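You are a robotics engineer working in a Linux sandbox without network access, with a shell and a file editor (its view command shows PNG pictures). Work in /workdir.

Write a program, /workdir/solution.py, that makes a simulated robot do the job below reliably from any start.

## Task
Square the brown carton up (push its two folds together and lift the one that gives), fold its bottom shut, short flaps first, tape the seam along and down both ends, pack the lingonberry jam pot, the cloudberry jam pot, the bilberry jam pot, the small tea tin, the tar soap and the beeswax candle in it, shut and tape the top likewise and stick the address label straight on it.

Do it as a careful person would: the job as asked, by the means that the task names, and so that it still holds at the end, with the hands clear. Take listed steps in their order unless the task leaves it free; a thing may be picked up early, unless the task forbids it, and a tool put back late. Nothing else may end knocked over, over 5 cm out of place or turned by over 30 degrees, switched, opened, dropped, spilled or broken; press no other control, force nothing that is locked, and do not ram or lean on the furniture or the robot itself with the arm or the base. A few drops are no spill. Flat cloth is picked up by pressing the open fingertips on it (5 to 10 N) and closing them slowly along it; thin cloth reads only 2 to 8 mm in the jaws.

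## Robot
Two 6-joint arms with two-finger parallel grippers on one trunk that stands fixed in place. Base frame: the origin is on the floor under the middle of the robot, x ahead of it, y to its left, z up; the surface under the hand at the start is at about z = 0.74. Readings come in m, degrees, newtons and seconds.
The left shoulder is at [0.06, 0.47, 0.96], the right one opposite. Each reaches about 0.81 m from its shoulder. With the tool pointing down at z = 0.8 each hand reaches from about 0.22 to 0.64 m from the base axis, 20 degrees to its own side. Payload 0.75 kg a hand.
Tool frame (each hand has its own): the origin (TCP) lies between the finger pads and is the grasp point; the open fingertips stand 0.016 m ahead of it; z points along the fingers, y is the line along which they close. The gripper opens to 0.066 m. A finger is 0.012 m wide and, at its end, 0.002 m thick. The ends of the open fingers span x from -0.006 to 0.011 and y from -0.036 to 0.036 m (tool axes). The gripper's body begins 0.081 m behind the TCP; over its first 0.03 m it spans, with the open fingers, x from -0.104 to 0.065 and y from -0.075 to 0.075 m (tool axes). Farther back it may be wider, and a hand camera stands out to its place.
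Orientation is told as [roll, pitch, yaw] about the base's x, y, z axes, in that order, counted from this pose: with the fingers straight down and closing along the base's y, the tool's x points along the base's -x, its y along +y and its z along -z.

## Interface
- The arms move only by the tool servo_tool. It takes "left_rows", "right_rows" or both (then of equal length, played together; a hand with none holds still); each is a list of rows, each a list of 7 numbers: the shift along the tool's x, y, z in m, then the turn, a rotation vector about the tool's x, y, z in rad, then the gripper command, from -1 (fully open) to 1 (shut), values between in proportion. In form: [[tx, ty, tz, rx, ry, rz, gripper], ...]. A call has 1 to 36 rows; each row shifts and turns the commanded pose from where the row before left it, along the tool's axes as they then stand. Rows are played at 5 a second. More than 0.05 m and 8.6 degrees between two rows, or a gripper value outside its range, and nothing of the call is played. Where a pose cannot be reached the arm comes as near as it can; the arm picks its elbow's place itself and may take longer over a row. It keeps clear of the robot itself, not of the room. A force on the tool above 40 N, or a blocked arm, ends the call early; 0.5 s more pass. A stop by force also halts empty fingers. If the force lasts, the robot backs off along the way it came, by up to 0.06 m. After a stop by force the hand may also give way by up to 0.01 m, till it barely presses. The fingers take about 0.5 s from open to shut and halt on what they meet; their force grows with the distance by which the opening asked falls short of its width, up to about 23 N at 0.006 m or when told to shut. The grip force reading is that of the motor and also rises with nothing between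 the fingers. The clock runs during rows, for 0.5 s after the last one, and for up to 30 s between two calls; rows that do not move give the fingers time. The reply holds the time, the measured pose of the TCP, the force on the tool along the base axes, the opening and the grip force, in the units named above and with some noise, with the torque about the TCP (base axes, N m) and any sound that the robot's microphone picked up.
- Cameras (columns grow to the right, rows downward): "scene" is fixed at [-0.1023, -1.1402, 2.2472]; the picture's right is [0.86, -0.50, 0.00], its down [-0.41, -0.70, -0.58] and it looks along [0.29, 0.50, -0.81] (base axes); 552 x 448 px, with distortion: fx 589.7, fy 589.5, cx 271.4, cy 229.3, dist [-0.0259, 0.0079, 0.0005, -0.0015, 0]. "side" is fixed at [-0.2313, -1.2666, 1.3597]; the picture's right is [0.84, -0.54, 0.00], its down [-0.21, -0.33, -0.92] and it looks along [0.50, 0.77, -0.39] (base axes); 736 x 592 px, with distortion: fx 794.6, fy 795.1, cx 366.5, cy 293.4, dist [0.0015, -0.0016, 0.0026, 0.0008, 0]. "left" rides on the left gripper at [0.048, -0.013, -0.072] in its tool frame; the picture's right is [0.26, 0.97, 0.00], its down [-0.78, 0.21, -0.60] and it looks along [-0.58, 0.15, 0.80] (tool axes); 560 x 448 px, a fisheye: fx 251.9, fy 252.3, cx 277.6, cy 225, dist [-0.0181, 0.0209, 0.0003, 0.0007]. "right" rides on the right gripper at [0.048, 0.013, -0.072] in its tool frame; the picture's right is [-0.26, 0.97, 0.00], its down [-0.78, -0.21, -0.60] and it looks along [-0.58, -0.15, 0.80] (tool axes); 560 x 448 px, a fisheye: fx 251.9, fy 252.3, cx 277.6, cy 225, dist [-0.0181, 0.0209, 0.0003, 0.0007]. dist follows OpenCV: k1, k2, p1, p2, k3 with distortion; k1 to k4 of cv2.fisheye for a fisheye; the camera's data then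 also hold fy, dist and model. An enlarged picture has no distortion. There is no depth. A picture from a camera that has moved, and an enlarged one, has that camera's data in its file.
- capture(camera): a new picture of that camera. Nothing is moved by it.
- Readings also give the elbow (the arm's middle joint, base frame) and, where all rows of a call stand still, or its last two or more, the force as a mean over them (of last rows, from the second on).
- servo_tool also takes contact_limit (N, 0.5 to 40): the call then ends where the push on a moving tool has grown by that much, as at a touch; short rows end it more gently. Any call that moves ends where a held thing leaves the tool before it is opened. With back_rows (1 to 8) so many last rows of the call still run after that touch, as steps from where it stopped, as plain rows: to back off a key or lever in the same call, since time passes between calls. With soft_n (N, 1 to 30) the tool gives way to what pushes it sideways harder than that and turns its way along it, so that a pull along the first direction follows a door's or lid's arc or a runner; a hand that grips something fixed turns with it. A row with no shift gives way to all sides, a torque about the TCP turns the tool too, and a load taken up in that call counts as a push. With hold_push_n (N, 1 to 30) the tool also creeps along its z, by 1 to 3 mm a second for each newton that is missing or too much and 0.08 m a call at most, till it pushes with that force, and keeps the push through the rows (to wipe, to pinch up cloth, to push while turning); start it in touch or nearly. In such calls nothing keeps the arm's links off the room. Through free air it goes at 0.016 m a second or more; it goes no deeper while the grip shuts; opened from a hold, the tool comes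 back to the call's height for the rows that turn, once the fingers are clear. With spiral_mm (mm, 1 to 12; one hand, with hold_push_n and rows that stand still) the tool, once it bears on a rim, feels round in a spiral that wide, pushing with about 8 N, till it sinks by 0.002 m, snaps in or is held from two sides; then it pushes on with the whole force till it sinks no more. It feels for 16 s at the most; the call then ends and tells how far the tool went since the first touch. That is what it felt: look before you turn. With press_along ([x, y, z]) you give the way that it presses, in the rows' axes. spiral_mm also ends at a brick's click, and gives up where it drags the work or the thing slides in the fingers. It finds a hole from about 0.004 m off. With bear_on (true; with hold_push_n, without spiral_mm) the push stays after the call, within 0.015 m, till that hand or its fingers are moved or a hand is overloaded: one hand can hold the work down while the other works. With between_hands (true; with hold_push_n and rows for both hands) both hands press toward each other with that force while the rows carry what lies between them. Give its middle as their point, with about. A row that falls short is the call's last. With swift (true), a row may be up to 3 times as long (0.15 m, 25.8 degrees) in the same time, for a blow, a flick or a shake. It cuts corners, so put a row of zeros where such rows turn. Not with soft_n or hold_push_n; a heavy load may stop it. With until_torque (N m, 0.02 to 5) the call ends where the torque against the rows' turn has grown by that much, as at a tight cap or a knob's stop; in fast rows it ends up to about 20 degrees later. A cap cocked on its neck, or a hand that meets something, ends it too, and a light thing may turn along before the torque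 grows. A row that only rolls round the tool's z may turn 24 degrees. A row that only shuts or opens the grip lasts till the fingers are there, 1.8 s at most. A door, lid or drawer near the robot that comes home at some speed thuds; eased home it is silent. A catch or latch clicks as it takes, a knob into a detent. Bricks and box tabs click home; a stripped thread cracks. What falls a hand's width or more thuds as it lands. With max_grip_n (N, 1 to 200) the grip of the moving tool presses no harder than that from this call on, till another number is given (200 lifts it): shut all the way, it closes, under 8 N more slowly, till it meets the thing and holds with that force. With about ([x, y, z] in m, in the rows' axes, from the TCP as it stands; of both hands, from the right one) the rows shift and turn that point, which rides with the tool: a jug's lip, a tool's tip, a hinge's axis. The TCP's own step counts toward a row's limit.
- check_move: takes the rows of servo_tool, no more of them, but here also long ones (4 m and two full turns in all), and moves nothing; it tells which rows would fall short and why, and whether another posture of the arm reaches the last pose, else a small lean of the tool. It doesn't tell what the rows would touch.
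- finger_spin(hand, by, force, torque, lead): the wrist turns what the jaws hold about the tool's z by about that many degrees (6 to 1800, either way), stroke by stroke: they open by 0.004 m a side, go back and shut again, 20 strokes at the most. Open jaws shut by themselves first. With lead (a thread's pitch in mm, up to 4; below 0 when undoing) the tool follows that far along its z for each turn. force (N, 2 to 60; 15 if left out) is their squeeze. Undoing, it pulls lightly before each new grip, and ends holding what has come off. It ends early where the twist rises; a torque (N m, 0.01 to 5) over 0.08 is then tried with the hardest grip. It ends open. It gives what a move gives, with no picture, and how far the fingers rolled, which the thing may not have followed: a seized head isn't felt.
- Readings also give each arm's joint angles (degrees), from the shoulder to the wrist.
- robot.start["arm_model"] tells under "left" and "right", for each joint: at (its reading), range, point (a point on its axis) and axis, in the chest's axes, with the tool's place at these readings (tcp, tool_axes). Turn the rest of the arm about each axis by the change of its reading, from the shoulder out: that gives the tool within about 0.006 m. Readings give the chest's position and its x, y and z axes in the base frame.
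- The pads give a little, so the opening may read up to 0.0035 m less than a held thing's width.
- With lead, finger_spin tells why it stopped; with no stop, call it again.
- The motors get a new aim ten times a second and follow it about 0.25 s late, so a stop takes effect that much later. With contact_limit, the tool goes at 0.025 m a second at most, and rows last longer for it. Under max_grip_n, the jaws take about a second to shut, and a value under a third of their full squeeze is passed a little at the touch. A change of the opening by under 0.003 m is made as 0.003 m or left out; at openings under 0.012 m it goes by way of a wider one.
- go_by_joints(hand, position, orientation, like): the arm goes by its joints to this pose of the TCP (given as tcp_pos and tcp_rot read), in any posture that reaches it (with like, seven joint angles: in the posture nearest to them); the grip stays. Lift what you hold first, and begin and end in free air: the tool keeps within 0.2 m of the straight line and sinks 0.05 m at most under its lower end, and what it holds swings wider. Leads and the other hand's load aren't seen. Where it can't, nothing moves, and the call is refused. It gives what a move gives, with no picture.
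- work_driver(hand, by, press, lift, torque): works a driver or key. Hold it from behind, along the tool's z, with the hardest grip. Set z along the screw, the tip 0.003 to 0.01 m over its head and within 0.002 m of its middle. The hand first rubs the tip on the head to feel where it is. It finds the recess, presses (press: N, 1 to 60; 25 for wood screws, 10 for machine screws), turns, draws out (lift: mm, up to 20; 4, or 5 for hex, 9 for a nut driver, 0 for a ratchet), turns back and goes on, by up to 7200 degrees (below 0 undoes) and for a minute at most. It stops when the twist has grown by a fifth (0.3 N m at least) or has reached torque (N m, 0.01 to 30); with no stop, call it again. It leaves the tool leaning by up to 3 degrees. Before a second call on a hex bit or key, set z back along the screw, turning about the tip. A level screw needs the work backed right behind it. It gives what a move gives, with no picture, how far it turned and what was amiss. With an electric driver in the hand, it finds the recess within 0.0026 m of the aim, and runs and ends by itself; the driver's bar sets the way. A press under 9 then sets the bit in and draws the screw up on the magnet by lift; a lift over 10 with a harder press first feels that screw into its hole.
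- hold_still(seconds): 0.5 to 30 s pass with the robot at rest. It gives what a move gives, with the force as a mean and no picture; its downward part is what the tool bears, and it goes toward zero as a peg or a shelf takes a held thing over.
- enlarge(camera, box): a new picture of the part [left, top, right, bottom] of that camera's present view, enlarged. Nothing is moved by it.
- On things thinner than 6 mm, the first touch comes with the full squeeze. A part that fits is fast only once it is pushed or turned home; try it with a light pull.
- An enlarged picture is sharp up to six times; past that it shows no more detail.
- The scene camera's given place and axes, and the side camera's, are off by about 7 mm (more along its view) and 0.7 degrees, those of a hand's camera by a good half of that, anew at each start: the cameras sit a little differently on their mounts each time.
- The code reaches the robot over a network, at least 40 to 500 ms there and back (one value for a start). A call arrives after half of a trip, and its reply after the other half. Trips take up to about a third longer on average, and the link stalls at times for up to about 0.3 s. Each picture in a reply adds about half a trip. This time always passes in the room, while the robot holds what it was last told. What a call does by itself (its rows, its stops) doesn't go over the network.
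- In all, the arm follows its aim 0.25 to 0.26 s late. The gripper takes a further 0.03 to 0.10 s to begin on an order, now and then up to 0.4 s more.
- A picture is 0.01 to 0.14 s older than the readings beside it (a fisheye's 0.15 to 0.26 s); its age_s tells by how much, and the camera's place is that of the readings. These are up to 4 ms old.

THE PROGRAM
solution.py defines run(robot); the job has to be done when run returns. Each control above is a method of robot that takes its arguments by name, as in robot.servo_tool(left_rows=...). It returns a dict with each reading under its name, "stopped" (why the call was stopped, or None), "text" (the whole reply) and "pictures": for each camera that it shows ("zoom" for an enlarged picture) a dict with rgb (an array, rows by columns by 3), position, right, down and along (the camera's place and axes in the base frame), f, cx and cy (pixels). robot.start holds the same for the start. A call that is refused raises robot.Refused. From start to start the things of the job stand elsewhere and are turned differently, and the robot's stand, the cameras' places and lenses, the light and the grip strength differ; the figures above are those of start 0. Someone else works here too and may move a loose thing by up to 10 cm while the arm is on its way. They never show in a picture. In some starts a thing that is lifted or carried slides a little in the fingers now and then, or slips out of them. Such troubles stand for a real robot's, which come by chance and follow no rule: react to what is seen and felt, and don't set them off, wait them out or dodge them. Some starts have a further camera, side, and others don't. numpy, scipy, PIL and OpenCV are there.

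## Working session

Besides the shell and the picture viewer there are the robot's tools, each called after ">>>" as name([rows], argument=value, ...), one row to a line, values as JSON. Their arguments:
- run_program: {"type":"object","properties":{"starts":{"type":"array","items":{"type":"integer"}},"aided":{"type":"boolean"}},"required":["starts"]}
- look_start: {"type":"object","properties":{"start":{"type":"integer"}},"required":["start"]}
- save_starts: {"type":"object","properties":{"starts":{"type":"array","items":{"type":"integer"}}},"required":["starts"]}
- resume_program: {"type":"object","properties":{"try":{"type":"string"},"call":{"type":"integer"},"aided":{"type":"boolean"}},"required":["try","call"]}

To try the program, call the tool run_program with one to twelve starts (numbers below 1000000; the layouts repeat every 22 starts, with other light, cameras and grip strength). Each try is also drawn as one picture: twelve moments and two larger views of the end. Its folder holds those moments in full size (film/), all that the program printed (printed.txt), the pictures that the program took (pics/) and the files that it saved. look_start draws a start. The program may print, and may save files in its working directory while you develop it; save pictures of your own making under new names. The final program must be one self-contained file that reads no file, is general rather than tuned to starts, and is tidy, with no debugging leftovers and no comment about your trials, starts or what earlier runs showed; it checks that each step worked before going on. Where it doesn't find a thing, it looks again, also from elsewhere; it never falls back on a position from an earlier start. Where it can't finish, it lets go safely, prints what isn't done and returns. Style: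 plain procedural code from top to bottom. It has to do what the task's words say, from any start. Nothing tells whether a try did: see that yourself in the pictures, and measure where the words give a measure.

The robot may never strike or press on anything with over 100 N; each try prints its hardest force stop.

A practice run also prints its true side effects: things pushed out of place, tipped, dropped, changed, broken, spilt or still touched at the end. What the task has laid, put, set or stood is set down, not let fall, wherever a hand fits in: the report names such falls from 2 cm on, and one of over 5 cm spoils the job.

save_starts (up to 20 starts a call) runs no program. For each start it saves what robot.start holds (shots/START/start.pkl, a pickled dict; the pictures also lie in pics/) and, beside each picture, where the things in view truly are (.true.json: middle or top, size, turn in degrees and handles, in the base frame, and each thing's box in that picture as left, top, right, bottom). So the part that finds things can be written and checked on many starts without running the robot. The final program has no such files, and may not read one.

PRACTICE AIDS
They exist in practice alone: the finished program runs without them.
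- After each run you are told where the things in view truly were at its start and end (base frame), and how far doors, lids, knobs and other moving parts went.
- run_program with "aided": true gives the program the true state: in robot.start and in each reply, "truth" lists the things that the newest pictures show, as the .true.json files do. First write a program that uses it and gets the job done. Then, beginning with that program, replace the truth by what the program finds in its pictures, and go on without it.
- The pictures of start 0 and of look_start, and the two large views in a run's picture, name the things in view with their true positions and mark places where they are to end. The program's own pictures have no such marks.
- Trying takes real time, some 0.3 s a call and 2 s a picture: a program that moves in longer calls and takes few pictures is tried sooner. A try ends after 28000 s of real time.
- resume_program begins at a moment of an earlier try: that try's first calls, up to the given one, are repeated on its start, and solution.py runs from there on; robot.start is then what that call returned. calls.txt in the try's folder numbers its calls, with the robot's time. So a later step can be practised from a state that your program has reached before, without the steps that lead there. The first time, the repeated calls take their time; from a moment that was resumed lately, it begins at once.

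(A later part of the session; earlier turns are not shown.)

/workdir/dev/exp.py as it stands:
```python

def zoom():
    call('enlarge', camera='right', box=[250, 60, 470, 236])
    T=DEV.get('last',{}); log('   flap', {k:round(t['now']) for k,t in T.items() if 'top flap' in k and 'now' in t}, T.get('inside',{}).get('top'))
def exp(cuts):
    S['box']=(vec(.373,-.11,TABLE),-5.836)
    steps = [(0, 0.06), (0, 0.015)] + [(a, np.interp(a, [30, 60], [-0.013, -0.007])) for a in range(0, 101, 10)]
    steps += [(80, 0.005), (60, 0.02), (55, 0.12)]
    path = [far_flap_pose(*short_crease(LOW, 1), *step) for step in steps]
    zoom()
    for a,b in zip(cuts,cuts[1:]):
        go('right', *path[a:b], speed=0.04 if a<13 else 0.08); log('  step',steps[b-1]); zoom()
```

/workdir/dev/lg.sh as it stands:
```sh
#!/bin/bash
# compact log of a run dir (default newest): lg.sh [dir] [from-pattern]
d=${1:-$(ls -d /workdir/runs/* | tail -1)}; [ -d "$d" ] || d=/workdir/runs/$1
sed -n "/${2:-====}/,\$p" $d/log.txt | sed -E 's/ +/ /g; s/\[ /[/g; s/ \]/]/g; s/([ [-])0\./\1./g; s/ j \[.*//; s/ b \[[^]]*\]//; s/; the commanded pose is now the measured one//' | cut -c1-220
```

```bash
cd /workdir && awk '/^def far_flap_pose/,0' src/d_carton.py && cat src/z_run.py
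```

```text
def far_flap_pose(crease, inward, angle, lift):
    """The lower finger draws the far short flap toward the robot."""
    R = pointing(azimuth(-inward), np.interp(angle, [60, 105], [36, 64]), 90)
    point = on_flap(crease, inward, angle, np.interp(angle, [25, 55], [FLAP, 0.058]))
    return point - np.interp(angle, [15, 50], [0.018, 0]) * sloping(inward, 13) + lift * Z - R @ LOWER_TIP, R, OPEN


def near_flap_pose(crease, inward, angle, lift):
    """The lower finger's back lies on the near short flap's edge."""
    pitch = np.interp(angle, [45, 75, 100], [13, 30, 42])
    R = turn(inward, np.interp(angle, [30, 70], [0, 16])) @ pointing(azimuth(inward), pitch, 90)
    over = 0.032 * sloping(inward, 22 - pitch)
    return on_flap(crease, inward, angle, FLAP) + over + lift * Z - R @ LOWER_TIP, R, OPEN


def short_flaps_pose(height, along, up, pitch):
    """The lower finger's back keeps the near short flap down while the upper fingertip presses the far one."""
    c, az = S['box']
    e, f = axes_of(az)
    R = turn(e, 16) @ pointing(az, pitch, 90)
    return c + along * e + 0.005 * f + (height - 0.004 + up) * Z - R @ UPPER_TIP, R, OPEN


def long_flap_pose(crease, inward, angle, lift, over, yaw=0):
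    """The shut fingers lie on a long flap's edge and reach over it."""
    d, pitch = turn(Z, yaw) @ inward, np.interp(angle, [55, 90], [5, 26])
    R = pointing(azimuth(d), pitch, 180)
    over = over / (d @ inward) * sloping(d, 18 - pitch)
    return on_flap(crease, inward, angle, FLAP) + over + lift * Z - R @ UNDER_TIP, R, SHUT


def lid_pose(height, along, over, lift):
    """The left fingertips press the shut flaps, over beyond the seam."""
    c, az = S['box']
    R = pointing(az - 80, np.interp(lift, [0, 0.04], [25, 21]), 180)
    return c + along * heading(az) + over * heading(az - 80) + (height + lift) * Z - R @ UNDER_TIP, R, SHUT


def hold_lid(height, along, over):
    go('left', lid_pose(height, along, over, -0.008), speed=0.05, rest=0)
    press_down('left', 16, 0 * Z, rest=7, bear_on=True)


def move_hold(height, along, over):
    let_up('left')
    go('left', lid_pose(height, along, over, 0.04), lid_pose(height, along, over, 0.012))
    hold_lid(height, along, over)


def splay_flaps(names):
    """Bend flaps a little outward."""
    c, az = S['box']
    for name in names:
        k = FLAPS.index(name)
        out, half = heading(az + 90 * k - 90), (SHORT, LONG)[k % 2]
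        path = [tip_at(c + across * out + (S['crease'] + up) * Z, pointing(az + 90), SHUT) for across, up in (
            (0.4 * half, 0.14), (0.4 * half, 0.055), (half + 0.012, 0.055), (0.4 * half, 0.055))]
        if name == names[0]:
            travel('right', *path)
        go('right', path[1])
        trim('right')
        go('right', path[2], speed=0.05, rest=5)
        go('right', path[3], rest=0)
    go('right', path[0])


def short_crease(height, end):
    c, az = S['box']
    e, f = axes_of(az)
    return c + end * LONG * e + 0.012 * f + (height - 0.004) * Z, -end * e


def crease_short_flap(height, end):
    """Fold a short flap right in, so that it springs back only half way."""
    steps = [(0, 0.06), (0, 0.015)] + [(a, np.interp(a, [30, 60], [-0.013, -0.007])) for a in range(0, 101, 10)]
    steps += [(80, 0.005), (60, 0.02), (55, 0.12)]
    path = [(far_flap_pose if end > 0 else near_flap_pose)(*short_crease(height, end), *step) for step in steps]
    travel('right', *path)
    go('right', path[1])
    go('right', *path[2:-3], speed=0.04)
    go('right', *path[-3:], speed=0.08)


def left_flap_path(c, az, height):
    """The left fingers fold their long flap by its edge and let it spring back."""
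    e, f = axes_of(az)
    steps = [(0, 0.06), (0, 0.02)] + [(a, -0.009) for a in (2, 12, 22, 33, 45, 55, 65, 75, 83)] + [(72, 0.02), (58, 0.04), (45, 0.055)]
    return [long_flap_pose(c + SHORT * f + 0.078 * e + height * Z, -f, a, lift, np.interp(a, [2, 22, 33], [0.02, 0.027, 0.025]),
                           np.interp(a, [45, 90], [4, 10])) for a, lift in steps]


def press_left_flap(height):
    """The left fingertips press their flap flat, short of the seam."""
    c, az = S['box']
    e, f = axes_of(az)
    crease, R = c + SHORT * f + 0.072 * e + height * Z, pointing(az - 80, 32, 180)
    path = [(on_flap(crease, -f, a, 0.045) + lift * Z - R @ UNDER_TIP, R, SHUT)
            for a, lift in ((44, 0.07), (44, 0.022), (44, 0), (52, -0.003), (61, -0.005), (70, -0.007), (80, -0.009), (90, -0.012))]
    if np.linalg.norm(tool('left')[0] - path[0][0]) > 0.12:
        travel('left', raised(path[0], 0.03), *path, lid_pose(height, -0.065, 0.02, 0))
    go('left', *path[:2], speed=0.1)
    trim('left')
    go('left', *path[2:], speed=0.05)


def begin_left_flap(height):
    """The right hand holds both short flaps down till the left long flap leans over them.

    The left fingers press on that flap's edge all the while, which also keeps the box from sliding."""
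    f, long_path = heading(S['box'][1] + 90), left_flap_path(*S['box'], height)
    travel('left', (long_path[0][0] + 0.08 * f, *long_path[0][1:]), *long_path)
    path = [short_flaps_pose(height, *step) for step in (
        (0.036, 0.17, 30), (0.036, 0.12, 30), (0.052, 0.078, 32), (0.062, 0.05, 35), (0.064, 0.03, 42),
        (0.065, 0.012, 50), (0.062, -0.004, 56), (0.058, -0.016, 58))]
    away = [(path[-1][0] + up * Z - aside * f, *path[-1][1:]) for up, aside in ((0.07, 0.008), (0.15, 0.03), (0.22, 0.15))]
    travel('right', *path, *away)
    move(left=long_path[:2], right=path[1:2], speed=0.1)
    trim('left')
    trim('right')
    go('left', long_path[2], speed=0.04)
    go('right', *path[2:], speed=0.04)
    peek(height)
    go('left', *long_path[3:6], speed=0.03, rest=3)
    peek(height)
    go('right', away[0], speed=0.06, rest=0)
    go('right', *away[1:], rest=0)


def crease_left_flap(height):
    """Fold the left flap the rest of the way, so that it keeps the short flaps down by itself."""
    path = left_flap_path(*S['box'], height)
    go('left', *path[6:11], speed=0.05, rest=3)
    go('left', *path[11:], speed=0.08)


def fold_long_flaps(height):
    """Press the left flap flat, fold the right one, and hand both over to the left fingertips."""
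    press_left_flap(height)
    peek(height)
    c, az = S['box']
    e, f = axes_of(az)
    steps = [(0, 0.06), (0, 0.015)] + [(a, -0.007) for a in range(0, 81, 10)] + [(88, -0.002)]
    path = [long_flap_pose(c - SHORT * f + 0.012 * e + height * Z, f, a, lift, 0.025) for a, lift in steps]
    travel('right', (path[0][0] - 0.04 * f, *path[0][1:]), *path)
    go('right', *path[:2])
    trim('right')
    go('right', *path[2:], speed=0.04)
    press_down('right', 7, 0 * Z, rest=6)
    peek(height)
    go('left', *[lid_pose(height, *step) for step in ((0.072, -0.035, 0.045), (-0.065, -0.04, 0.045), (-0.065, 0.02, 0.035), (-0.065, 0.02, 0.015))])
    hold_lid(height, -0.065, 0.02)
    let_up('right')
    shift('right', 0.06 * Z - 0.1 * f)


def short_flaps_caught():
    return S['flaps']['left'] > 21 and S['flaps']['far'] > 66


def catch_short_flaps(height):
    """Fold the short flaps and get the left long flap over them."""
    bring_box(*S['box place'])
    for name, end in 2 * (('far', 1), ('near', -1)):
        if S['flaps'][name] < 40:
            crease_short_flap(height, end)
            find_box(['right'], **{name: 55})
    begin_left_flap(height)
    find_box(['right'], 0.04, far=85, near=85, left=35)
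    if short_flaps_caught():
        crease_left_flap(height)
        find_box(['right'], 0.04, left=45)


def shut_flaps():
    """Fold the short flaps, then the long ones. The left hand is left holding them down."""
    for _ in range(4):
        if not short_flaps_caught():
            catch_short_flaps(S['crease'])
        if short_flaps_caught():
            fold_long_flaps(S['crease'])
            find_box(['right'], 0.04, **ALL_SHUT)
            if S['flaps']['right'] > 75:
                return
        let_up('left', 0.1)
        shift('left', 0.04 * Z + 0.08 * heading(S['box'][1] + 90))
        find_box(far=55, near=55, left=0, right=0)
    raise GiveUp('the flaps could not be shut')
# ---------------------------------------------------------------- the job

def let_go():
    """Take the hands off the work, put the gun back and park them."""
    for hand in HANDS:
        if tool(hand)[0][2] < 1:
            if not (hand == 'right' and S.get('gun in hand')):
                set_grip(hand, OPEN)
            lift_off(hand, 0.12)
    if S.get('gun in hand') and holding_gun():
        go('right', roller_pose(-0.05, -0.2, 0.07, 10))
        put_gun_back()
    for hand in HANDS:
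        park(hand)


def shut_top():
    S['box place'] = S['top place']
    park('left')
    splay_flaps(['left', 'right'])  # so that the short ones pass between them
    find_box()
    shut_flaps()


def run(robot):
    begin(robot)
    steps = [('finding the things', survey), ('making room', clear_work_area), ('squaring the carton up', square_up),
             ('standing it up', stand_up), ('folding its bottom shut', shut_flaps), ('taping its bottom', tape_seam),
             ('turning it over', turn_over), ('packing it', pack), ('folding its top shut', shut_top),
             ('taping its top', tape_seam), ('labelling it', stick_label)]
    try:
        while steps:
            steps[0][1]()
            del steps[0]
        print('The box is packed, taped and labelled.')
    except (GiveUp, robot.Refused) as trouble:
        print(f'Stopped: {trouble}. Not done: ' + ', '.join(name for name, _ in steps) + '.')
    try:
        let_go()
    except (GiveUp, robot.Refused) as trouble:
        print(f'The hands could not be parked: {trouble}.')
```

```bash
cd /workdir && grep -n "def peek_roller" -A22 dev/*.py | head -60; cat dev/mk.py | head -60; ls runs | tail -25; ls runs/101_start90/pics | head -100 | tr '\n' ' '
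```

```text
dev/dry.py:70:def peek_roller(): pass
dev/dry.py-71-def peek_label(*a): pass
dev/dry.py-72-def holding_gun(): return True
dev/dry.py-73-def shows_tape(height):
dev/dry.py-74-    look_at('right', S['box'][0] + height / 2 * Z, S['box'][1] + 45, 60, 0.34); return not any(f.name=='turn_over' for f in traceback.extract_stack())
dev/dry.py-75-_gap=gap
dev/dry.py-76-def gap(h): return 0 if DEV['stage']=='stick_label' else _gap(h)
dev/dry.py-77-def ripped():
dev/dry.py-78-    names=[f.name for f in traceback.extract_stack()]; S['heard']='snap'
dev/dry.py-79-    if 'press_on_wall' in names: return abs(roller_place()[0])<LONG+0.004
dev/dry.py-80-    return 1
dev/dry.py-81-_sg=shift_good
dev/dry.py-82-def shift_good(n,*a):
dev/dry.py-83-    b=S['goods'][n][0]; _sg(n,*a); log('MOVE',n[:5],b[:2].round(2),S['goods'][n][0][:2].round(2))
dev/dry.py-84-''',G)
dev/dry.py-85-    if os.path.exists('/workdir/dev/dryx.py'): exec(open('/workdir/dev/dryx.py').read(),G)
dev/dry.py-86-    G['log']=lambda *a: out.append(' '.join(map(str,a)))
dev/dry.py-87-    t0=time.time(); G['run'](Robot())
dev/dry.py-88-    keep=[l.strip() for l in out if os.environ.get('V') or any(w in l for w in('LOW EASE','GAVE','Trace','MOVE','PUSH','==== end','label plan'))]
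dev/dry.py-89-    keep+=['NEAR %s %s %s %.0f'%(*k,1000*d) for k,d in near.items() if os.environ.get('V') or d<(-0.008 if k[0]=='gun' else 0.003 if k[2] in('pick_up','shift_good','back_off','pack_good','lift_good') else 0.012)]
dev/dry.py-90-    if not os.environ.get('V'):
dev/dry.py-91-        low={}
dev/dry.py-92-        for l in keep:
--
dev/dry_old.py:63:def peek_roller(): pass
dev/dry_old.py-64-def label_askew(h): return 0
dev/dry_old.py-65-def peek_label(): pass
dev/dry_old.py-66-def find_label(h): pass
dev/dry_old.py-67-_po=pop_open
dev/dry_old.py-68-def pop_open(h): _po(h); return True
dev/dry_old.py-69-_tw=tape_wall
dev/dry_old.py-70-def tape_wall(*a): press_on_wall(*a,3)
dev/dry_old.py-71-_rp=ripped
dev/dry_old.py-72-def ripped(): return 1 if 'roll_along' in [f.name for f in traceback.extract_stack()] else 0
dev/dry_old.py-73-_sg=shift_good
dev/dry_old.py-74-def shift_good(n,*a):
dev/dry_old.py-75-    b=S['goods'][n][0]; _sg(n,*a); log('MOVE',n[:5],b[:2].round(2),S['goods'][n][0][:2].round(2))
dev/dry_old.py-76-''',G)
dev/dry_old.py-77-    if os.path.exists('/workdir/dev/dryx.py'): exec(open('/workdir/dev/dryx.py').read(),G)
dev/dry_old.py-78-    G['log']=lambda *a: out.append(' '.join(map(str,a)))
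dev/dry_old.py-79-    t0=time.time(); G['run'](Robot())
dev/dry_old.py-80-    keep=[l.strip() for l in out if os.environ.get('V') or any(w in l for w in('LOW EASE','GAVE','Trace','MOVE','PUSH','==== end','label plan'))]
dev/dry_old.py-81-    keep+=['NEAR %s %s %s %.0f'%(*k,1000*d) for k,d in near.items() if os.environ.get('V') or d<(-0.008 if k[0]=='gun' else 0.003 if k[2] in('pick_up','shift_good','back_off','pack_good','lift_good') else 0.012)]
dev/dry_old.py-82-    if not os.environ.get('V'):
dev/dry_old.py-83-        low={}
dev/dry_old.py-84-        for l in keep:
dev/dry_old.py-85-            if 'LOW' in l: w=l.replace('(travel)','').split(); k=w[3][0]+' '+w[4].split(':')[0]; low[k]=min(low.get(k,0),int(w[2]))
--
dev/x.py:54:def peek_roller():
dev/x.py-55-    if 'roller' not in PEEK or not DEV['T']: return log('   roller read',(roller_place()*1000).round())
dev/x.py-56-    c,az=S['box']; a=roller_place(); snap(c+a[0]*heading(az)+(S['crease']+0.05)*Z,0.36)
dev/x.py-57-    if 'red tape gun' not in DEV['last']: snap(c+a[0]*heading(az)+(S['crease']+0.05)*Z,0.36,('scene',))
dev/x.py-58-    r=true_roller()
dev/x.py-59-    if r: log('   ROLLER true',(r[0]*1000+vec(0,0,12)).round(),'lean %.0f tilt %d yaw %.0f'%r[1:4],'read',(a*1000).round(),'box',r[4].round(3),r[5])
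dev/x.py-60-
dev/x.py-61-_fb,_ft=find_box,find_tube
dev/x.py-62-def extra(hand,target,az,pitch,d,tag):
dev/x.py-63-    st=DEV['stage']; DEV['stage']='X'+tag; look_at(hand,target,az,pitch,d); DEV['stage']=st
dev/x.py-64-def find_box(hands=HANDS,radius=0.12,**flaps):
dev/x.py-65-    _fb(hands,radius,**flaps)
# mk.py 'stage;stage' [run call] : builds solution.py = src/*.py + dev/aid.py + dev/x.py ; mk.py final : src only, dev calls stripped
import sys,glob,os,re,pickle,json
src='\n\n'.join(open(f).read() for f in sorted(glob.glob('/workdir/src/*.py')))
if sys.argv[1]!='final':
    res=None
    if len(sys.argv)>2:
        d,=glob.glob(f'/workdir/runs/{sys.argv[2] if chr(95) in sys.argv[2] else sys.argv[2]+chr(42)}'); n=int(sys.argv[3])
        k=max(k for k in (int(f.split('_')[-1][:-3]) for f in glob.glob(d+'/state_*.pk')) if k<=n); s,dev=pickle.load(open(f'{d}/state_{k}.pk','rb'))
        if k<n:
            P=[(int(os.path.basename(f).split('_')[0][1:]),f) for f in glob.glob(d+'/p[0-9]*.json')]; P=sorted(p for p in P if k<p[0]<=n+int(os.environ.get('AHEAD',0)))
            if P: s.update({a:pickle.loads(bytes.fromhex(b)) for a,b in json.load(open(P[-1][1]))['S'].items()})
            dev['n']=n; dev['sync']=True
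        res=pickle.dumps((s,dev)); print(d,k,n)
    src+=open('/workdir/dev/aid.py').read()+'\n'+open('/workdir/dev/x.py').read()+open('/workdir/dev/exp.py').read()+f"\nSTAGES={sys.argv[1].split(';')!r}\nRESUME={res!r}\nPEEK={os.environ.get('PEEK','')!r}\n"
else:
    src=re.sub(r'(?m)^ *(log|peek\w*)\(.*\)\n','',src)
open(os.environ.get('OUT','/workdir/solution.py'),'w').write(src)
100_start83
100_start84
100_start85
100_start86
101_start84
101_start87
101_start88
101_start89
101_start90
101_start91
101_start93
101_start94
101_start95
101_start96
102_start100
102_start101
102_start102
102_start103
102_start84
102_start90
102_start92
102_start97
102_start98
102_start99
103_start101
000_left.json 000_left.png 000_right.json 000_right.png 000_scene.json 000_scene.png 000_side.json 000_side.png 003_left.json 003_left.png 006_left.json 006_left.png 008_left.json 008_left.png 011_left.json 011_left.png 013_left.json 013_left.png 017_right.json 017_right.png 019_right.json 019_right.png 021_right.json 021_right.png 024_right.json 024_right.png 026_right.json 026_right.png 029_right.json 029_right.png 031_right.json 031_right.png 034_right.json 034_right.png 039_left.json 039_left.png 051_left.json 051_left.png 056_left.json 056_left.png 067_left.json 067_left.png 074_right.json 074_right.png 085_right.json 085_right.png 090_right.json 090_right.png 101_right.json 101_right.png 106_right.json 106_right.png 116_right.json 116_right.png 121_right.json 121_right.png 132_right.json 132_right.png 136_right.json 136_right.png 147_right.json 147_right.png 150_right.json 150_right.png 165_right.json 165_right.png 183_right.json 183_right.png 197_right.json 197_right.png 211_right.json 211_right.png 239_right.json 239_right.png 243_right.json 243_right.png 258_right.json 258_right.png 287_right.json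 287_right.png 292_right.json 292_right.png 305_right.json 305_right.png 332_right.json 332_right.png 368_right.json 368_right.png 379_left.json 379_left.png 382_right.json 382_right.png 388_left.json 388_left.png 390_right.json 390_right.png 396_left.json 396_left.png 398_right.json 398_right.png 
```

```bash
cd /workdir && cat src/a_motion.py
```

```text
"""Squares up a flat carton, seals its bottom, packs it, seals its top and labels it."""
import math

import cv2
import numpy as np
from scipy.linalg import block_diag
from scipy.optimize import linear_sum_assignment
from scipy.spatial.transform import Rotation

X, Y, Z = np.eye(3)
HANDS = ('left', 'right')
OPEN, SHUT = -1.0, 1.0
TABLE = 0.74
STRAIGHT_DOWN = np.diag([-1.0, 1.0, -1.0])
SHOULDER = {'left': np.array([0.06, 0.47, 0.96]), 'right': np.array([0.06, -0.47, 0.96])}
UPPER_ARM, FOREARM, WRIST_TO_TCP = 0.3058, 0.3, 0.1997
JOINT_LOW = np.array([-175, -100, -5, -172, -100, -172])
JOINT_HIGH = np.array([175, 68, 160, 172, 122, 172])
JOINT_SIGN = {'left': np.array([-1, 1, 1, -1, 1, -1]), 'right': np.ones(6)}

S = {}  # the robot, its newest readings, what the hands were told and where things were seen


class GiveUp(Exception):
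    """A step could not be done."""


# ---------------------------------------------------------------- geometry

def vec(*values):
    return np.array(values, float)


def unit(v):
    return v / np.linalg.norm(v)


def heading(az):
    return vec(math.cos(math.radians(az)), math.sin(math.radians(az)), 0)


def axes_of(az):
    return heading(az), heading(az + 90)


def sloping(direction, degrees):
    return math.cos(math.radians(degrees)) * direction + math.sin(math.radians(degrees)) * Z


def azimuth(v):
    return float(np.degrees(np.arctan2(v[1], v[0])))


def wrap(angle, period=360):
    return (angle + period / 2) % period - period / 2


def spin(rotvec):
    return cv2.Rodrigues(np.asarray(rotvec, float))[0]


def rotvec_of(R):
    return cv2.Rodrigues(R)[0].ravel()


def turn(axis, degrees):
    return spin(axis * math.radians(degrees))


def pointing(az, pitch=90, roll=0):
    """Tool axes for fingers that point to az, pitch below level. Roll 0 has the hand's camera below them."""
    return turn(Z, az) @ turn(Y, pitch - 90) @ STRAIGHT_DOWN @ turn(Z, -roll)


def grip_for(gap):
    return float(np.clip(1 - gap / 0.033, OPEN, SHUT))


def raised(pose, by):
    return (pose[0] + by * Z, *pose[1:])


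def between(a, b, steps):
    """The poses from a (left out) to b."""
    rv = rotvec_of(a[1].T @ b[1])
    return [(a[0] + (b[0] - a[0]) * k / steps, a[1] @ spin(rv * k / steps)) for k in range(1, steps + 1)]


def steps_for(a, b, length, degrees):
    angle = np.degrees(np.linalg.norm(rotvec_of(a[1].T @ b[1])))
    return max(1, int(np.ceil(max(np.linalg.norm(b[0] - a[0]) / length, angle / degrees) - 1e-6)))


# ---------------------------------------------------------------- the arms

def postures(hand, p, R):
    """The wrist's distance from the shoulder and the two sets of joint angles that reach a pose."""
    x, y, z = (p - WRIST_TO_TCP * R[:, 2] - SHOULDER[hand]).tolist()
    reach = math.sqrt(x * x + y * y + z * z)
    m = min(max(reach, 0.05), UPPER_ARM + FOREARM - 1e-4)
    waist, rise = math.atan2(y, x), math.atan2(z, math.hypot(x, y))
    lift = rise + math.acos((UPPER_ARM ** 2 + m * m - FOREARM ** 2) / (2 * UPPER_ARM * m))
    slope = math.acos((FOREARM ** 2 + m * m - UPPER_ARM ** 2) / (2 * FOREARM * m)) - rise
    cw, sw, cs, ss = math.cos(waist), math.sin(waist), math.cos(slope), math.sin(slope)
    M = (np.array([[cw * cs, sw * cs, -ss], [-sw, cw, 0], [cw * ss, sw * ss, cs]]) @ R).tolist()
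    bend, twist = math.atan2(math.hypot(M[1][2], M[2][2]), M[0][2]), math.atan2(M[1][2], -M[2][2])
    ct, st = math.cos(twist), math.sin(twist)
    roll = math.atan2(math.sin(bend) * M[0][1] + math.cos(bend) * (ct * M[2][1] - st * M[1][1]), ct * M[1][1] + st * M[2][1])
    waist, lift, slope, twist, bend, roll = map(math.degrees, (waist, lift, slope, twist, bend, roll))
    arm = [waist, 78.8 - lift, slope + 11.2 + lift]
    return reach, np.array([arm + [twist, bend, roll], arm + [wrap(twist + 180), -bend, wrap(roll + 180)]])


def pose_of(hand, q):
    """The tool's pose at these joint angles."""
    lift = 78.8 - q[1]
    slope = q[2] - 11.2 - lift
    wrist = SHOULDER[hand] + UPPER_ARM * sloping(heading(q[0]), lift) + FOREARM * sloping(heading(q[0]), -slope)
    R = turn(Z, q[0]) @ turn(Y, slope) @ turn(X, q[3]) @ turn(Y, q[4]) @ turn(X, q[5]) @ np.c_[-Z, Y, X]
    return wrist + WRIST_TO_TCP * R[:, 2], R


def nearest_posture(hand, p, R, like):
    reach, options = postures(hand, p, R)
    changes = wrap(options - like)
    return reach, like + changes[np.abs(changes).sum(axis=1).argmin()]


def ease(reach, q):
    """How far a posture is from the joints' ends, full stretch and a straight wrist, in about degrees."""
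    return min((0.6 - reach) * 500, np.minimum(q - JOINT_LOW, JOINT_HIGH - q).min(), abs(q[4]) - 9)


def in_reach(hand, pose, reach=0.585):
    """A pose, drawn toward the shoulder at its height as far as the arm's length asks."""
    x, y, z = pose[0] - WRIST_TO_TCP * pose[1][:, 2] - SHOULDER[hand]
    excess = max(0, 1 - math.sqrt(max(reach ** 2 - z * z, 0.01)) / math.hypot(x, y))
    return (pose[0] - excess * vec(x, y, 0), *pose[1:])


def ease_along(hand, q, ways):
    """The least ease on the path through ways, for an arm that starts in posture q."""
    least = 90.0
    for a, b in zip([ways[0]] + list(ways), ways):
        for p, R in between(a, b, steps_for(a, b, 0.04, 10)):
            reach, q = nearest_posture(hand, p, R, q)
            least = min(least, ease(reach, q))
    return least


def best_posture(hand, ways):
    """The ease of a path and the posture to begin it in."""
    now = joints(hand)
    rated = [(ease_along(hand, q, ways), q) for q in postures(hand, *ways[0][:2])[1]]
    return max(rated, key=lambda r: min(r[0], 12) - 0.01 * np.abs(r[1] - now).max())


def call(name, **args):
    reply = getattr(S['robot'], name)(**args)
    if 'left_tcp_pos' in reply:
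        S['now'] = reply
    S['heard'] += ' '.join(line for line in reply['text'].split('\n') if line.startswith('heard'))
    return reply


def joints(hand):
    return np.delete(np.array(S['now'][hand + '_joint angles'], float), 2) * JOINT_SIGN[hand]


def read_tool(hand):
    R = Rotation.from_euler('xyz', S['now'][hand + '_tcp_rot'], degrees=True).as_matrix()
    return np.array(S['now'][hand + '_tcp_pos'], float), R @ STRAIGHT_DOWN


def offset_pose(hand, pose, q, offsets):
    """Where a pose that rides on the hand gets to when the arm's joints and its foot are off by offsets."""
    (p0, R0), (p1, R1) = pose_of(hand, q), pose_of(hand, q + offsets[:6])
    return p1 + R1 @ R0.T @ (pose[0] - p0) + offsets[6:9], R1 @ R0.T @ pose[1]


def tool(hand):
    """The tool's true pose, as far as the pictures have shown how the readings err."""
    return offset_pose(hand, read_tool(hand), joints(hand), S['offsets'][hand])


def as_read(hand, pose, q):
    """What the readings say when the tool truly is at a pose, in posture q."""
    return offset_pose(hand, pose, q, -S['offsets'][hand])


def gap(hand):
    return S['now'][hand + '_finger_gap']


def reset_aim(hand, aim, told):
    S['aim'][hand], S['told'][hand], S['bias'][hand] = aim, told, np.zeros(6)


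def move(left=None, right=None, speed=0.15, rate=38, rest=1, **options):
    """Lead the hands through lists of (position, axes[, grip]). Tells whether they were not stopped."""
    ways = {h: w for h, w in zip(HANDS, (left, right)) if w}
    rows, q = {h: [] for h in ways}, {h: joints(h) for h in ways}
    for i in range(max(map(len, ways.values()))):
        goals = {}
        for h, w in ways.items():
            p, R, *grip = w[min(i, len(w) - 1)]
            for pose in between(S['aim'][h], (p, R), steps_for(S['aim'][h], (p, R), 0.04, 10)):
                q[h] = nearest_posture(h, *pose, q[h])[1]
            S['aim'][h] = (p, R)
            S['grip'][h] = grip[0] if grip else S['grip'][h]
            p, R = as_read(h, (p, R), q[h])
            goals[h] = (p + S['bias'][h][:3], spin(S['bias'][h][3:]) @ R)
        steps = max(steps_for(S['told'][h], goals[h], speed / 5, rate / 5) for h in ways)
        for h in ways:
            for p, R in between(S['told'][h], goals[h], steps):
                p0, R0 = S['told'][h]
                rows[h].append([*map(float, R0.T @ (p - p0)), *map(float, rotvec_of(R0.T @ R)), S['grip'][h]])
                S['told'][h] = (p, R)
    for h in ways:
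        rows[h] += [[0.0] * 6 + [S['grip'][h]]] * rest
    for i in range(0, max(map(len, rows.values())), 36):
        reply = call('servo_tool', **{h + '_rows': r[i:i + 36] for h, r in rows.items()}, **options)
        if reply['stopped'] or 'out of reach' in reply['text']:
            for h in ways:
                reset_aim(h, tool(h), read_tool(h))
            return False
    return True


def go(hand, *ways, **options):
    return move(**{hand: list(ways)}, **options)


def shift(hand, *offsets, **options):
    """Move the aim by offsets, each counted from where it is now."""
    p, R = S['aim'][hand]
    return go(hand, *[(p + d, R) for d in offsets], **options)


def set_grip(hand, grip, rest=4):
    return go(hand, (*S['aim'][hand], grip), rest=rest)


def press_down(hand, push, offset, **options):
    """Move by an offset while the robot keeps a downward push. The aim follows as the tool creeps down."""
    p, R = S['aim'][hand]
    done = go(hand, (p + offset, R), hold_push_n=push, press_along=(R.T @ -Z).tolist(), **options)
    crept = tool(hand)[0][2] - S['aim'][hand][0][2]
    S['aim'][hand], S['told'][hand] = raised(S['aim'][hand], crept), raised(S['told'][hand], crept)
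    return done


def let_up(hand, by=0.06):
    """Lift a hand that has pressed down. The robot aimed deeper than it was told, so the lag is taken anew."""
    if shift(hand, by * Z, speed=0.1):
        trim(hand, gain=1)


def trim(hand, free=None, gain=0.85):
    """The joints are soft: from now on, ask for as much more as the tool fell short, except along free."""
    (p, R), (q, Q) = S['aim'][hand], tool(hand)
    short = p - q
    if free is not None:
        short -= free * (short @ free)
    S['bias'][hand] = S['bias'][hand] + gain * np.r_[short, rotvec_of(R @ Q.T)]


def detour(hand, goal, q):
    """By how much to rise first and to come down last, so that a move by the joints clears what stands on the table."""
    blocks, now, rated = obstacles(), S['aim'][hand], []
    wanted = min(0.05, room_for(now, blocks) - 0.008, room_for(goal, blocks) - 0.008)
    for up, down in ((0, 0), (0.06, 0), (0, 0.06), (0.06, 0.06), (0.12, 0), (0, 0.12), (0.12, 0.06), (0.06, 0.12), (0.12, 0.12), (0.2, 0.12), (0.12, 0.2)):
        ends = []
        for pose, like, by in ((now, joints(hand), up), (goal, q, down)):
            reach, options = postures(hand, *raised(pose, by)[:2])
            nearest = options[np.abs(options - like).sum(axis=1).argmin()]
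            ends += [nearest] if by == 0 or ease(reach, nearest) > 0 else []
        if len(ends) == 2:
            room = min(room_for(pose_of(hand, ends[0] + s * (ends[1] - ends[0])), blocks) for s in np.linspace(0.05, 0.95, 15))
            rated.append((room, up, down))
            if room > wanted:
                break
    return max(rated)[1:]


def swing_to(hand, pose, q):
    """Go by the joints to a pose, in the posture nearest to q. Tells whether there was a way."""
    told = as_read(hand, pose, nearest_posture(hand, *pose, q)[1])
    rpy = Rotation.from_matrix(told[1] @ STRAIGHT_DOWN).as_euler('xyz', degrees=True)
    try:
        call('go_by_joints', hand=hand, position=told[0].tolist(), orientation=rpy.tolist(),
             like=np.insert(q * JOINT_SIGN[hand], 2, 0).tolist())
    except S['robot'].Refused:
        return False
    reset_aim(hand, pose, told)
    return True


def travel(hand, *ways):
    """Go through free air to the first of ways, in the posture that suits all of them."""
    q = best_posture(hand, ways)[1]
    up, down = detour(hand, ways[0][:2], q) if 'goods' in S else (0, 0)
    if up:
        shift(hand, up * Z, rest=0)
    if len(ways[0]) > 2 and ways[0][2] != S['grip'][hand]:
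        set_grip(hand, ways[0][2], rest=0)
    goal = raised(ways[0], down)[:2]
    if not swing_to(hand, goal, q):
        start, options = joints(hand), postures(hand, *goal)[1]
        end = options[np.abs(options - q).sum(axis=1).argmin()]
        for part in (start + s * (end - start) for s in (1 / 3, 2 / 3, 1)):
            part[4] = math.copysign(max(abs(part[4]), 8), part[4])
            if not swing_to(hand, pose_of(hand, part), part):
                raise GiveUp(f'the {hand} arm finds no way')
    if down:
        go(hand, ways[0])


def begin(robot):
    S.update(robot=robot, now=robot.start, heard='', aim={}, told={}, bias={}, grip={h: OPEN for h in HANDS},
             offsets={h: np.zeros(15) for h in HANDS}, doubt=first_doubt(), tone=dict.fromkeys(HANDS, TABLE_TONE),
             flaps=dict(ALL_OPEN))
    for hand in HANDS:
        reset_aim(hand, tool(hand), read_tool(hand))
```

```bash
cd /workdir && bash dev/lg.sh 101_start90 '==== *tape_seam' 2>/dev/null | head -40; ls runs/101_start90/state_*; grep -n "" runs/101_start90/calls.txt | sed -n '333,372p' | cut -c1-110; sed -n 1,56p dev/x.py
```

```text
==== tape_seam 387 t795 00:48:57
[388] t800 T take_gun:1915 r p [.366 -.63 .92] e [0 1 -1] [0 0 0] F [2 0 3] gap 66
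 gun [.414 -.602 14.86] .75
 ERR still_there gun ? cpu 0
[390] t802 take_gun:1919 r p [.367 -.631 .811] e [1 1 0] [0 0 0] F [3 0 4] gap 66
[391] t804 take_gun:1921 r p [.366 -.633 .761] e [-1 0 0] [0 0 0] F [3 0 4] gap 66
[392] t806 take_gun:1922 r p [.366 -.633 .76] e [-1 0 -1] [0 0 0] F [0 -1 5] gap 22
[393] t809 take_gun:1923 r p [.358 -.628 .846] e [-9 5 -15] [1 2 0] F [-1 0 -11] gap 22
[394] t812 take_gun:1924 r p [.364 -.634 .985] e [-3 -1 -16] [1 2 0] F [2 0 -12] gap 22
[396] t822 swing_gun:1943 r p [.369 -.361 1.182] e [3 -7 -15] [-1 3 -1] F [2 0 -10] gap 22
[397] t824 tape_seam:2113 r p [.426 -.201 1.171] e [-2 -2 -15] [-1 2 0] F [-9 -4 -9] gap 22
[398] t826 settle_gun:1977 r p [.454 -.159 1.14] e [-2 -5 -17] [-2 2 -1] F [-10 -6 -8] gap 22
[399] t828 settle_gun:1977 r p [.476 -.154 1.105] e [-1 2 4] [0 -1 0] F [-1 1 0] gap 22
[400] t830 settle_gun:1977 r p [.478 -.155 1.101] e [1 1 0] [0 0 0] F [-2 0 -2] gap 22
 @401 bb=90 K=93 fb=90 lb=90 rb=90 R=87 [.341, -.051, .864] 174.0 90
 ROLLER true [145. 4. -15.] lean 8 tilt 99 yaw 2 read [144. 9. -16.] box [.33 -.127 .74] -6.0
[402] t832 press_on_wall:1997 r p [.47 -.156 1.086] e [5 -1 -15] [-1 2 0] F [15 5 -2] gap 22
[403] t833 press_on_wall:1997 r p [.465 -.153 1.095] e [5 1 -6] [0 1 0] F [14 6 -3] gap 22
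[404] t835 press_on_wall:1997 r p [.459 -.153 1.099] e [4 0 -1] [0 0 0] F [13 5 -1] gap 22
[405] t836 press_on_wall:1997 r p [.455 -.155 1.101] e [4 -2 0] [0 0 0] F [14 5 -1] gap 22
[406] t837 press_on_wall:1997 r p [.452 -.155 1.102] e [7 -3 1] [0 -1 0] F [15 6 -2] gap 22
[407] t838 press_on_wall:1997 r p [.45 -.157 1.101] e [10 -5 0] [0 -1 0] F [15 5 -2] gap 22
[408] t840 press_on_wall:1997 r p [.447 -.157 1.101] e [12 -5 1] [0 -1 0] F [15 4 0] gap 22
[409] t841 press_on_wall:1997 r p [.445 -.155 1.101] e [15 -4 0] [0 -1 0] F [14 4 -3] gap 22
[410] !! ['heard: rip']
[410] t842 press_on_wall:1997 r p [.441 -.153 1.101] e [16 -3 0] [0 -1 0] F [16 4 -2] gap 22
 @411 bb=90 K=93 fb=90 lb=90 rb=90 R=87 [.341, -.052, .864] 174.0 90
 ROLLER true [123. 1. -22.] lean 12 tilt 98 yaw 1 read [111. 7. -16.] box [.33 -.128 .74] -6.0
wall 1 True 8 0
wall at .004050088670035326 .006970231502156182
[412] t845 tape_seam:2118 r p [.438 -.147 1.153] e [1 6 2] [1 2 0] F [-6 -3 -10] gap 22
[413] t847 settle_gun:1977 r p [.416 -.136 1.147] e [7 9 0] [1 2 0] F [13 6 0] gap 22
[414] t848 settle_gun:1977 r p [.408 -.142 1.149] e [-1 3 2] [0 1 0] F [12 7 1] gap 22
[415] !! ['heard: rip']
[415] t851 press_down:247 r p [.41 -.146 1.137] e [0 -1 -10] [1 -1 0] F [10 5 5] gap 22
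 @416 bb=90 K=93 fb=90 lb=90 rb=90 R=87 [.341, -.052, .864] 174.0 90
 ROLLER true [91. 8. 14.] lean 12 tilt 99 yaw 2 read [85. 14. 20.] box [.33 -.128 .74] -6.0
[417] t853 press_down:247 r p [.41 -.149 1.137] e [0 1 0] [1 -1 0] F [9 7 3] gap 22
 top found 0 [85. 12. 21.]
 @418 bb=90 K=93 fb=90 lb=90 rb=90 R=87 [.341, -.052, .864] 174.0 90
runs/101_start90/state_121.pk
runs/101_start90/state_29.pk
runs/101_start90/state_324.pk
runs/101_start90/state_338.pk
runs/101_start90/state_387.pk
runs/101_start90/state_483.pk
runs/101_start90/state_512.pk
runs/101_start90/state_653.pk
runs/101_start90/state_729.pk
333:333 667.8 s go_by_joints
334:334 668.2 s capture
335:335 669.7 s servo_tool
336:336 671.4 s go_by_joints
337:337 671.7 s capture
338:338 676.2 s go_by_joints
339:339 681.6 s go_by_joints
340:340 683.1 s servo_tool
341:341 689.1 s servo_tool
342:342 692.7 s servo_tool
343:343 693.0 s capture
344:344 695.1 s go_by_joints
345:345 695.5 s capture
346:346 700.2 s go_by_joints
347:347 701.6 s servo_tool
348:348 708.5 s servo_tool
349:349 712.3 s servo_tool
350:350 712.6 s capture
351:351 715.1 s go_by_joints
352:352 715.4 s capture
353:353 719.2 s servo_tool
354:354 722.2 s go_by_joints
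355:355 724.2 s go_by_joints
356:356 726.6 s servo_tool
357:357 728.2 s servo_tool
358:358 733.1 s servo_tool
359:359 736.3 s servo_tool
360:360 738.3 s servo_tool
361:361 740.8 s servo_tool
362:362 741.1 s capture
363:363 743.1 s go_by_joints
364:364 743.4 s capture
365:365 750.0 s servo_tool
366:366 752.7 s servo_tool
367:367 753.0 s capture
368:368 754.3 s go_by_joints
369:369 754.7 s capture
370:370 759.7 s servo_tool
371:371 762.5 s servo_tool
372:372 764.0 s servo_tool
np.set_printoptions(precision=3,suppress=True,linewidth=200)
def flat(t): return vec(*t['centre'][:2],TABLE)
def peek(height):
    if 'box' in PEEK: snap(S['box'][0]+height*Z,0.4)
def peek_carton():
    if 'carton' in PEEK: snap(S['carton'][0]+0.07*Z,0.4)
def peek_label(hand=None):
    if 'label' not in PEEK: return
    if hand: call('capture',camera=hand)
    snap(S['box'][0]+0.13*Z,0.25,('scene',)); t=DEV['T'].get('address label')
    if t: log('   LABEL',t['centre'],t['yaw'],t['tilt'],t['foot_top_z'],'address label' in DEV['last'])
def fresh_truth(name,n0):
    t=DEV['T'].get(name); return t if t and t.get('n',0)>n0 else None
def off_by(place,t,add=0,period=360):
    return '?' if not t or place is None else '%+.0f,%+.0f'%tuple((place[0][:2]-flat(t)[:2])*1000)+(',%+.1f'%wrap(place[1]-t['yaw']-add,period) if period else '')+(' TILT %d'%t['tilt'] if 8<t.get('tilt',0) and 'carton' not in t['name'] and 'gun' not in t['name'] else '')
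def shadow(name,tell):
    real=globals()[name]
    def f(*a,**k):
        n0,t0=DEV['n'],time.process_time()
        try: return real(*a,**k)
        finally:
            try:
                if DEV['T']: log('  ERR',name,tell(n0,*a,**k),'cpu %.0f'%(time.process_time()-t0))
            except Exception as e: log('  ERR',name,'failed',repr(e))
    globals()[name]=f
def tell_goods(n0): return ' | '.join(n[:4]+' '+off_by(p,fresh_truth(n,n0),0,180*(n==SOAP)) for n,p in S['goods'].items())
def tell_carton(n0):
    t=fresh_truth('brown carton',n0); w=fresh_truth('right wall',n0)
    return off_by(S['carton'],t)+' wall %.0f/%s'%(S['wall angle'],w and w['now'])+' at %s %.0f'%(S['carton'][0][:2],S['carton'][1])
def tell_thing(n0,hand,name): return name+' '+off_by(S[name],fresh_truth({'gun':'red tape gun','label':'address label'}[name],n0),90*(name=='label'))
def tell_box(n0,*a,**k):
    T=DEV['T']; t,b=fresh_truth('brown carton',n0),fresh_truth('back wall',n0); high=S['crease']==HIGH
    if t and b: d=off_by(S['box'],dict(name='carton',centre=(flat(t)+flat(b))/2,yaw=t['yaw']),0,180)+' tilt %d'%t['tilt']
    else: d='?'
    names=dict(zip(('far','near','left','right'),('left','right','front','back') if high else ('right','left','front','back')))
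    fl={k:fresh_truth(f"{n} {'bottom' if high else 'top'} flap",n0) for k,n in names.items()}
    return d+' '+' '.join('%s%.0f/%s'%(k[0],S['flaps'][k],'%.0f'%fl[k]['now'] if fl[k] else '?') for k in names)+' at %s %.0f'%(S['box'][0][:2],S['box'][1])
shadow('survey',lambda n0: ' | '.join([tell_goods(n0),tell_carton(n0),tell_thing(n0,0,'gun'),tell_thing(n0,0,'label')]))
shadow('find_goods',tell_goods)
shadow('find_good',lambda n0,hand,name: name[:4]+' '+off_by(S['goods'][name],fresh_truth(name,n0),0,180*(name==SOAP)))
shadow('find_carton',tell_carton); shadow('find_tube',tell_carton); shadow('still_there',tell_thing); shadow('find_box',tell_box)
def true_gun(t):
    from scipy.optimize import least_squares
    c=vec(*t['centre']); h=vec(*t['handles'][0]); R0=tool('right')[1]@GUN_IN_HAND.T
    def res(v):
        R=spin(v)@R0
        return np.r_[(c+R@vec(-0.094,-0.0175,0)-h)/0.0007,(np.degrees(np.arccos(R[2,2]))-t['tilt'])/0.4,wrap(azimuth(R[:,0])-t['yaw'])/1.0,v/0.3]
    return c,spin(least_squares(res,np.zeros(3)).x)@R0
def true_roller():
    t=DEV['last'].get('red tape gun'); T=DEV['T']
    if not t: return None
    g,R=true_gun(t); b=T['brown carton']; az=wrap(b['yaw'],180); c=(flat(b)+flat(T['back wall']))/2; e,f=axes_of(az); d=g+R@vec(0.1415,-0.0505,0)-c
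    return vec(d@e,d@f,d[2]-S['crease']-0.014),np.degrees(np.arctan2(R[:,0]@e,-R[2,0])),t['tilt'],wrap(azimuth(R[:,2])+90-az),c,az
def peek_roller():
    if 'roller' not in PEEK or not DEV['T']: return log('   roller read',(roller_place()*1000).round())
    c,az=S['box']; a=roller_place(); snap(c+a[0]*heading(az)+(S['crease']+0.05)*Z,0.36)
```

```bash
cd /workdir && cat dev/aid.py | cut -c1-220; cat dev/exp.py | cut -c1-200; cat dev/ALL; bash dev/lg.sh 102_start90 '==== *tape_seam' | head -12 | cut -c1-200
```

```text
# ================= development wrapper (not part of the final program)
import pickle, json, time, sys, traceback
DEV = {'n': 0, 'T': {}}
def log(*a):
    with open('log.txt', 'a') as f: print(*a, file=f)
_call = call
def call(name, **args):
    DEV['n'] += 1
    try: r = _call(name, **args)
    except Exception as e:
        log(f"[{DEV['n']}] {name} REFUSED", e); raise
    if r.get('truth'):
        DEV['last'] = {t['name'].replace('brown carton ', ''): dict(t, n=DEV['n']) for t in r['truth']}
        if r.get('pictures'): DEV['T'].update(DEV['last'])
    for c, p in r.get('pictures', {}).items():
        f = f"p{DEV['n']:03d}_{DEV.get('stage')}_{args.get('camera')}"
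        cv2.imwrite(f + '.png', p['rgb'][..., ::-1])
        d = {k: (v.tolist() if hasattr(v, 'tolist') else v) for k, v in p.items() if k != 'rgb'}
        d['S'] = {k: pickle.dumps(S[k]).hex() for k in ('offsets', 'box', 'flaps', 'crease', 'carton', 'goods', 'gun', 'label', 'wall angle', 'toppled', 'gun in hand', 'cant', 'doubt') if k in S}
        d['truth'] = r.get('truth'); d['now'] = {k: np.asarray(v).tolist() for k, v in S['now'].items() if k.startswith(HANDS)}
        json.dump(d, open(f + '.json', 'w'))
    extra = [l[:150] for l in r['text'].split('\n') if not l.startswith(('t:', 'left_', 'right_', 'chest', 'left joints allow', 'right joints allow', 'stops so far'))]
    if extra and name not in ('capture', 'enlarge'): log(f"[{DEV['n']}] !!", extra)
    return r
def show(h, tag=''):
    r = S['now']; p, R = tool(h); a = S['aim'][h]
    log(f"[{DEV['n']}] t{r['t']:.0f} {tag} {h[0]} p", p.round(3), 'e', ((p - a[0]) * 1000).round().astype(int), np.degrees(rotvec_of(R @ a[1].T)).round().astype(int), 'b', (S['bias'][h][:3] * 1000).round().astype(int),
        'F', np.round(r[h + '_force']).astype(int), 'gap %.0f' % (gap(h) * 1000), 'j', joints(h).round().astype(int))
def where():
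    return '/'.join(f'{f.name}:{f.lineno}' for f in traceback.extract_stack()[:-2] if f.name not in ('go', 'shift', 'set_grip', '<lambda>'))[-34:].split('/')[-1]
_move, _travel = move, travel
def move(left=None, right=None, **k):
    for h, w in zip(HANDS, (left, right)):
        if w:
            e = ease_along(h, joints(h), [S['aim'][h]] + list(w))
            if e < 0: log('   LOW EASE %.0f' % e, h, where())
    ok = _move(left, right, **k)
    for h, w in zip(HANDS, (left, right)):
        if w: show(h, where())
    return ok
def travel(h, *ways):
    e = best_posture(h, ways)[0]
    if e < 0: log('   LOW EASE (travel) %.0f' % e, h, where())
    _travel(h, *ways); show(h, 'T ' + where())
_detour = detour
def detour(*a):
    r = _detour(*a)
    if any(r): log('   detour', a[0], r)
    return r
def snap(P, size=0.4, cams=('side',)):
    for c in cams:
        if c not in DEV['cams']: c = 'scene'
        p = DEV['cams'][c]; d = np.asarray(P) - p['position']; z = d @ p['along']
        u = p['cx'] + p['f'] * (d @ p['right']) / z; v = p['cy'] + p['f'] * (d @ p['down']) / z; k = p['f'] * size / z / 2
        W, H = (736, 592) if c == 'side' else (552, 448)
        u, v = np.clip(u, 20, W - 20), np.clip(v, 20, H - 20)
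        call('enlarge', camera=c, box=[int(max(0, u - k * 1.2)), int(max(0, v - k)), int(min(W, u + k * 1.2)), int(min(H, v + k))])
    T = DEV.get('last', {}); b = T.get('brown carton', {})
    log('  @%d' % DEV['n'], ' '.join(''.join(w[0] for w in k.split()[:2]).replace('bw', 'K').replace('lw', 'L').replace('rw', 'R') + '=%.0f' % t['now'] for k, t in sorted(T.items()) if 'now' in t), b.get('centre'), b.get
def run(robot):
    begin(robot)
    if RESUME:
        s, d = pickle.loads(RESUME); S.update(s); DEV.update(d)
        if DEV.pop('sync',0):
            S['now']=robot.start
            for h in HANDS: reset_aim(h,tool(h),read_tool(h)); S['grip'][h]=OPEN if gap(h)>0.06 else SHUT
    else:
        DEV['cams'] = {k: {a: b for a, b in v.items() if a != 'rgb'} for k, v in robot.start['pictures'].items()}
        DEV['T'] = {t['name'].replace('brown carton ', ''): t for t in robot.start.get('truth') or []}
    for name in STAGES:
        DEV['stage'] = name.split('(')[0]; log('==== ', name, DEV['n'], 't%.0f' % S['now']['t'], time.strftime('%H:%M:%S'))
        try: eval(name if '(' in name else name + '()')
        except (GiveUp, robot.Refused) as e:
            log('GAVE UP', e); print('GAVE UP', name, e); break
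        except Exception:
            log(traceback.format_exc()); print(traceback.format_exc()[-600:]); break
        s = {k: v for k, v in S.items() if k != 'robot'}; s['now'] = {k: v for k, v in s['now'].items() if k != 'pictures'}
        pickle.dump((s, DEV), open(f"state_{DEV['n']}.pk", 'wb'))
    if STAGES[-1] == 'stick_label' and 'goods' in S:
        try: let_go()
        except Exception: log(traceback.format_exc())
    log('==== end', DEV['n'], 't%.0f' % S['now']['t'], time.strftime('%H:%M:%S'))

def zoom():
    call('enlarge', camera='right', box=[250, 60, 470, 236])
    T=DEV.get('last',{}); log('   flap', {k:round(t['now']) for k,t in T.items() if 'top flap' in k and 'now' in t}, T.get('inside',{}).get('top'))
def exp(cuts):
    S['box']=(vec(.373,-.11,TABLE),-5.836)
    steps = [(0, 0.06), (0, 0.015)] + [(a, np.interp(a, [30, 60], [-0.013, -0.007])) for a in range(0, 101, 10)]
    steps += [(80, 0.005), (60, 0.02), (55, 0.12)]
    path = [far_flap_pose(*short_crease(LOW, 1), *step) for step in steps]
    zoom()
    for a,b in zip(cuts,cuts[1:]):
        go('right', *path[a:b], speed=0.04 if a<13 else 0.08); log('  step',steps[b-1]); zoom()
survey;clear_work_area;square_up;stand_up;shut_flaps;tape_seam;turn_over;pack;shut_top;tape_seam;stick_label==== tape_seam 335 t695 01:59:11
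[336] t700 T take_gun:1926 r p [.365 -.629 .919] e [-1 2 -2] [0 1 1] F [0 0 3] gap 66
 gun [.414 -.602 14.919] .74
 ERR still_there gun ? cpu 0
[338] t702 take_gun:1930 r p [.363 -.633 .809] e [-3 0 -2] [0 0 0] F [-1 1 3] gap 66
[339] t704 take_gun:1932 r p [.366 -.632 .761] e [-1 1 0] [0 0 0] F [0 -1 4] gap 66
[340] t707 take_gun:1933 r p [.367 -.632 .761] e [0 1 0] [0 0 0] F [3 -2 5] gap 22
[341] t710 take_gun:1934 r p [.361 -.628 .846] e [-6 5 -15] [1 2 0] F [0 0 -11] gap 22
[342] t712 take_gun:1935 r p [.366 -.631 .984] e [-1 2 -17] [1 2 0] F [2 0 -10] gap 22
[344] t723 swing_gun:1954 r p [.34 -.42 1.185] e [6 -4 -12] [0 3 -1] F [2 0 -9] gap 22
[345] !! ['heard: thud', 'stopped in row 13 (right hand): the held thing left the tool']
[345] t727 tape_seam:2124 r p [.351 -.328 1.067] e [0 0 0] [0 0 0] F [1 0 1] gap 0
```

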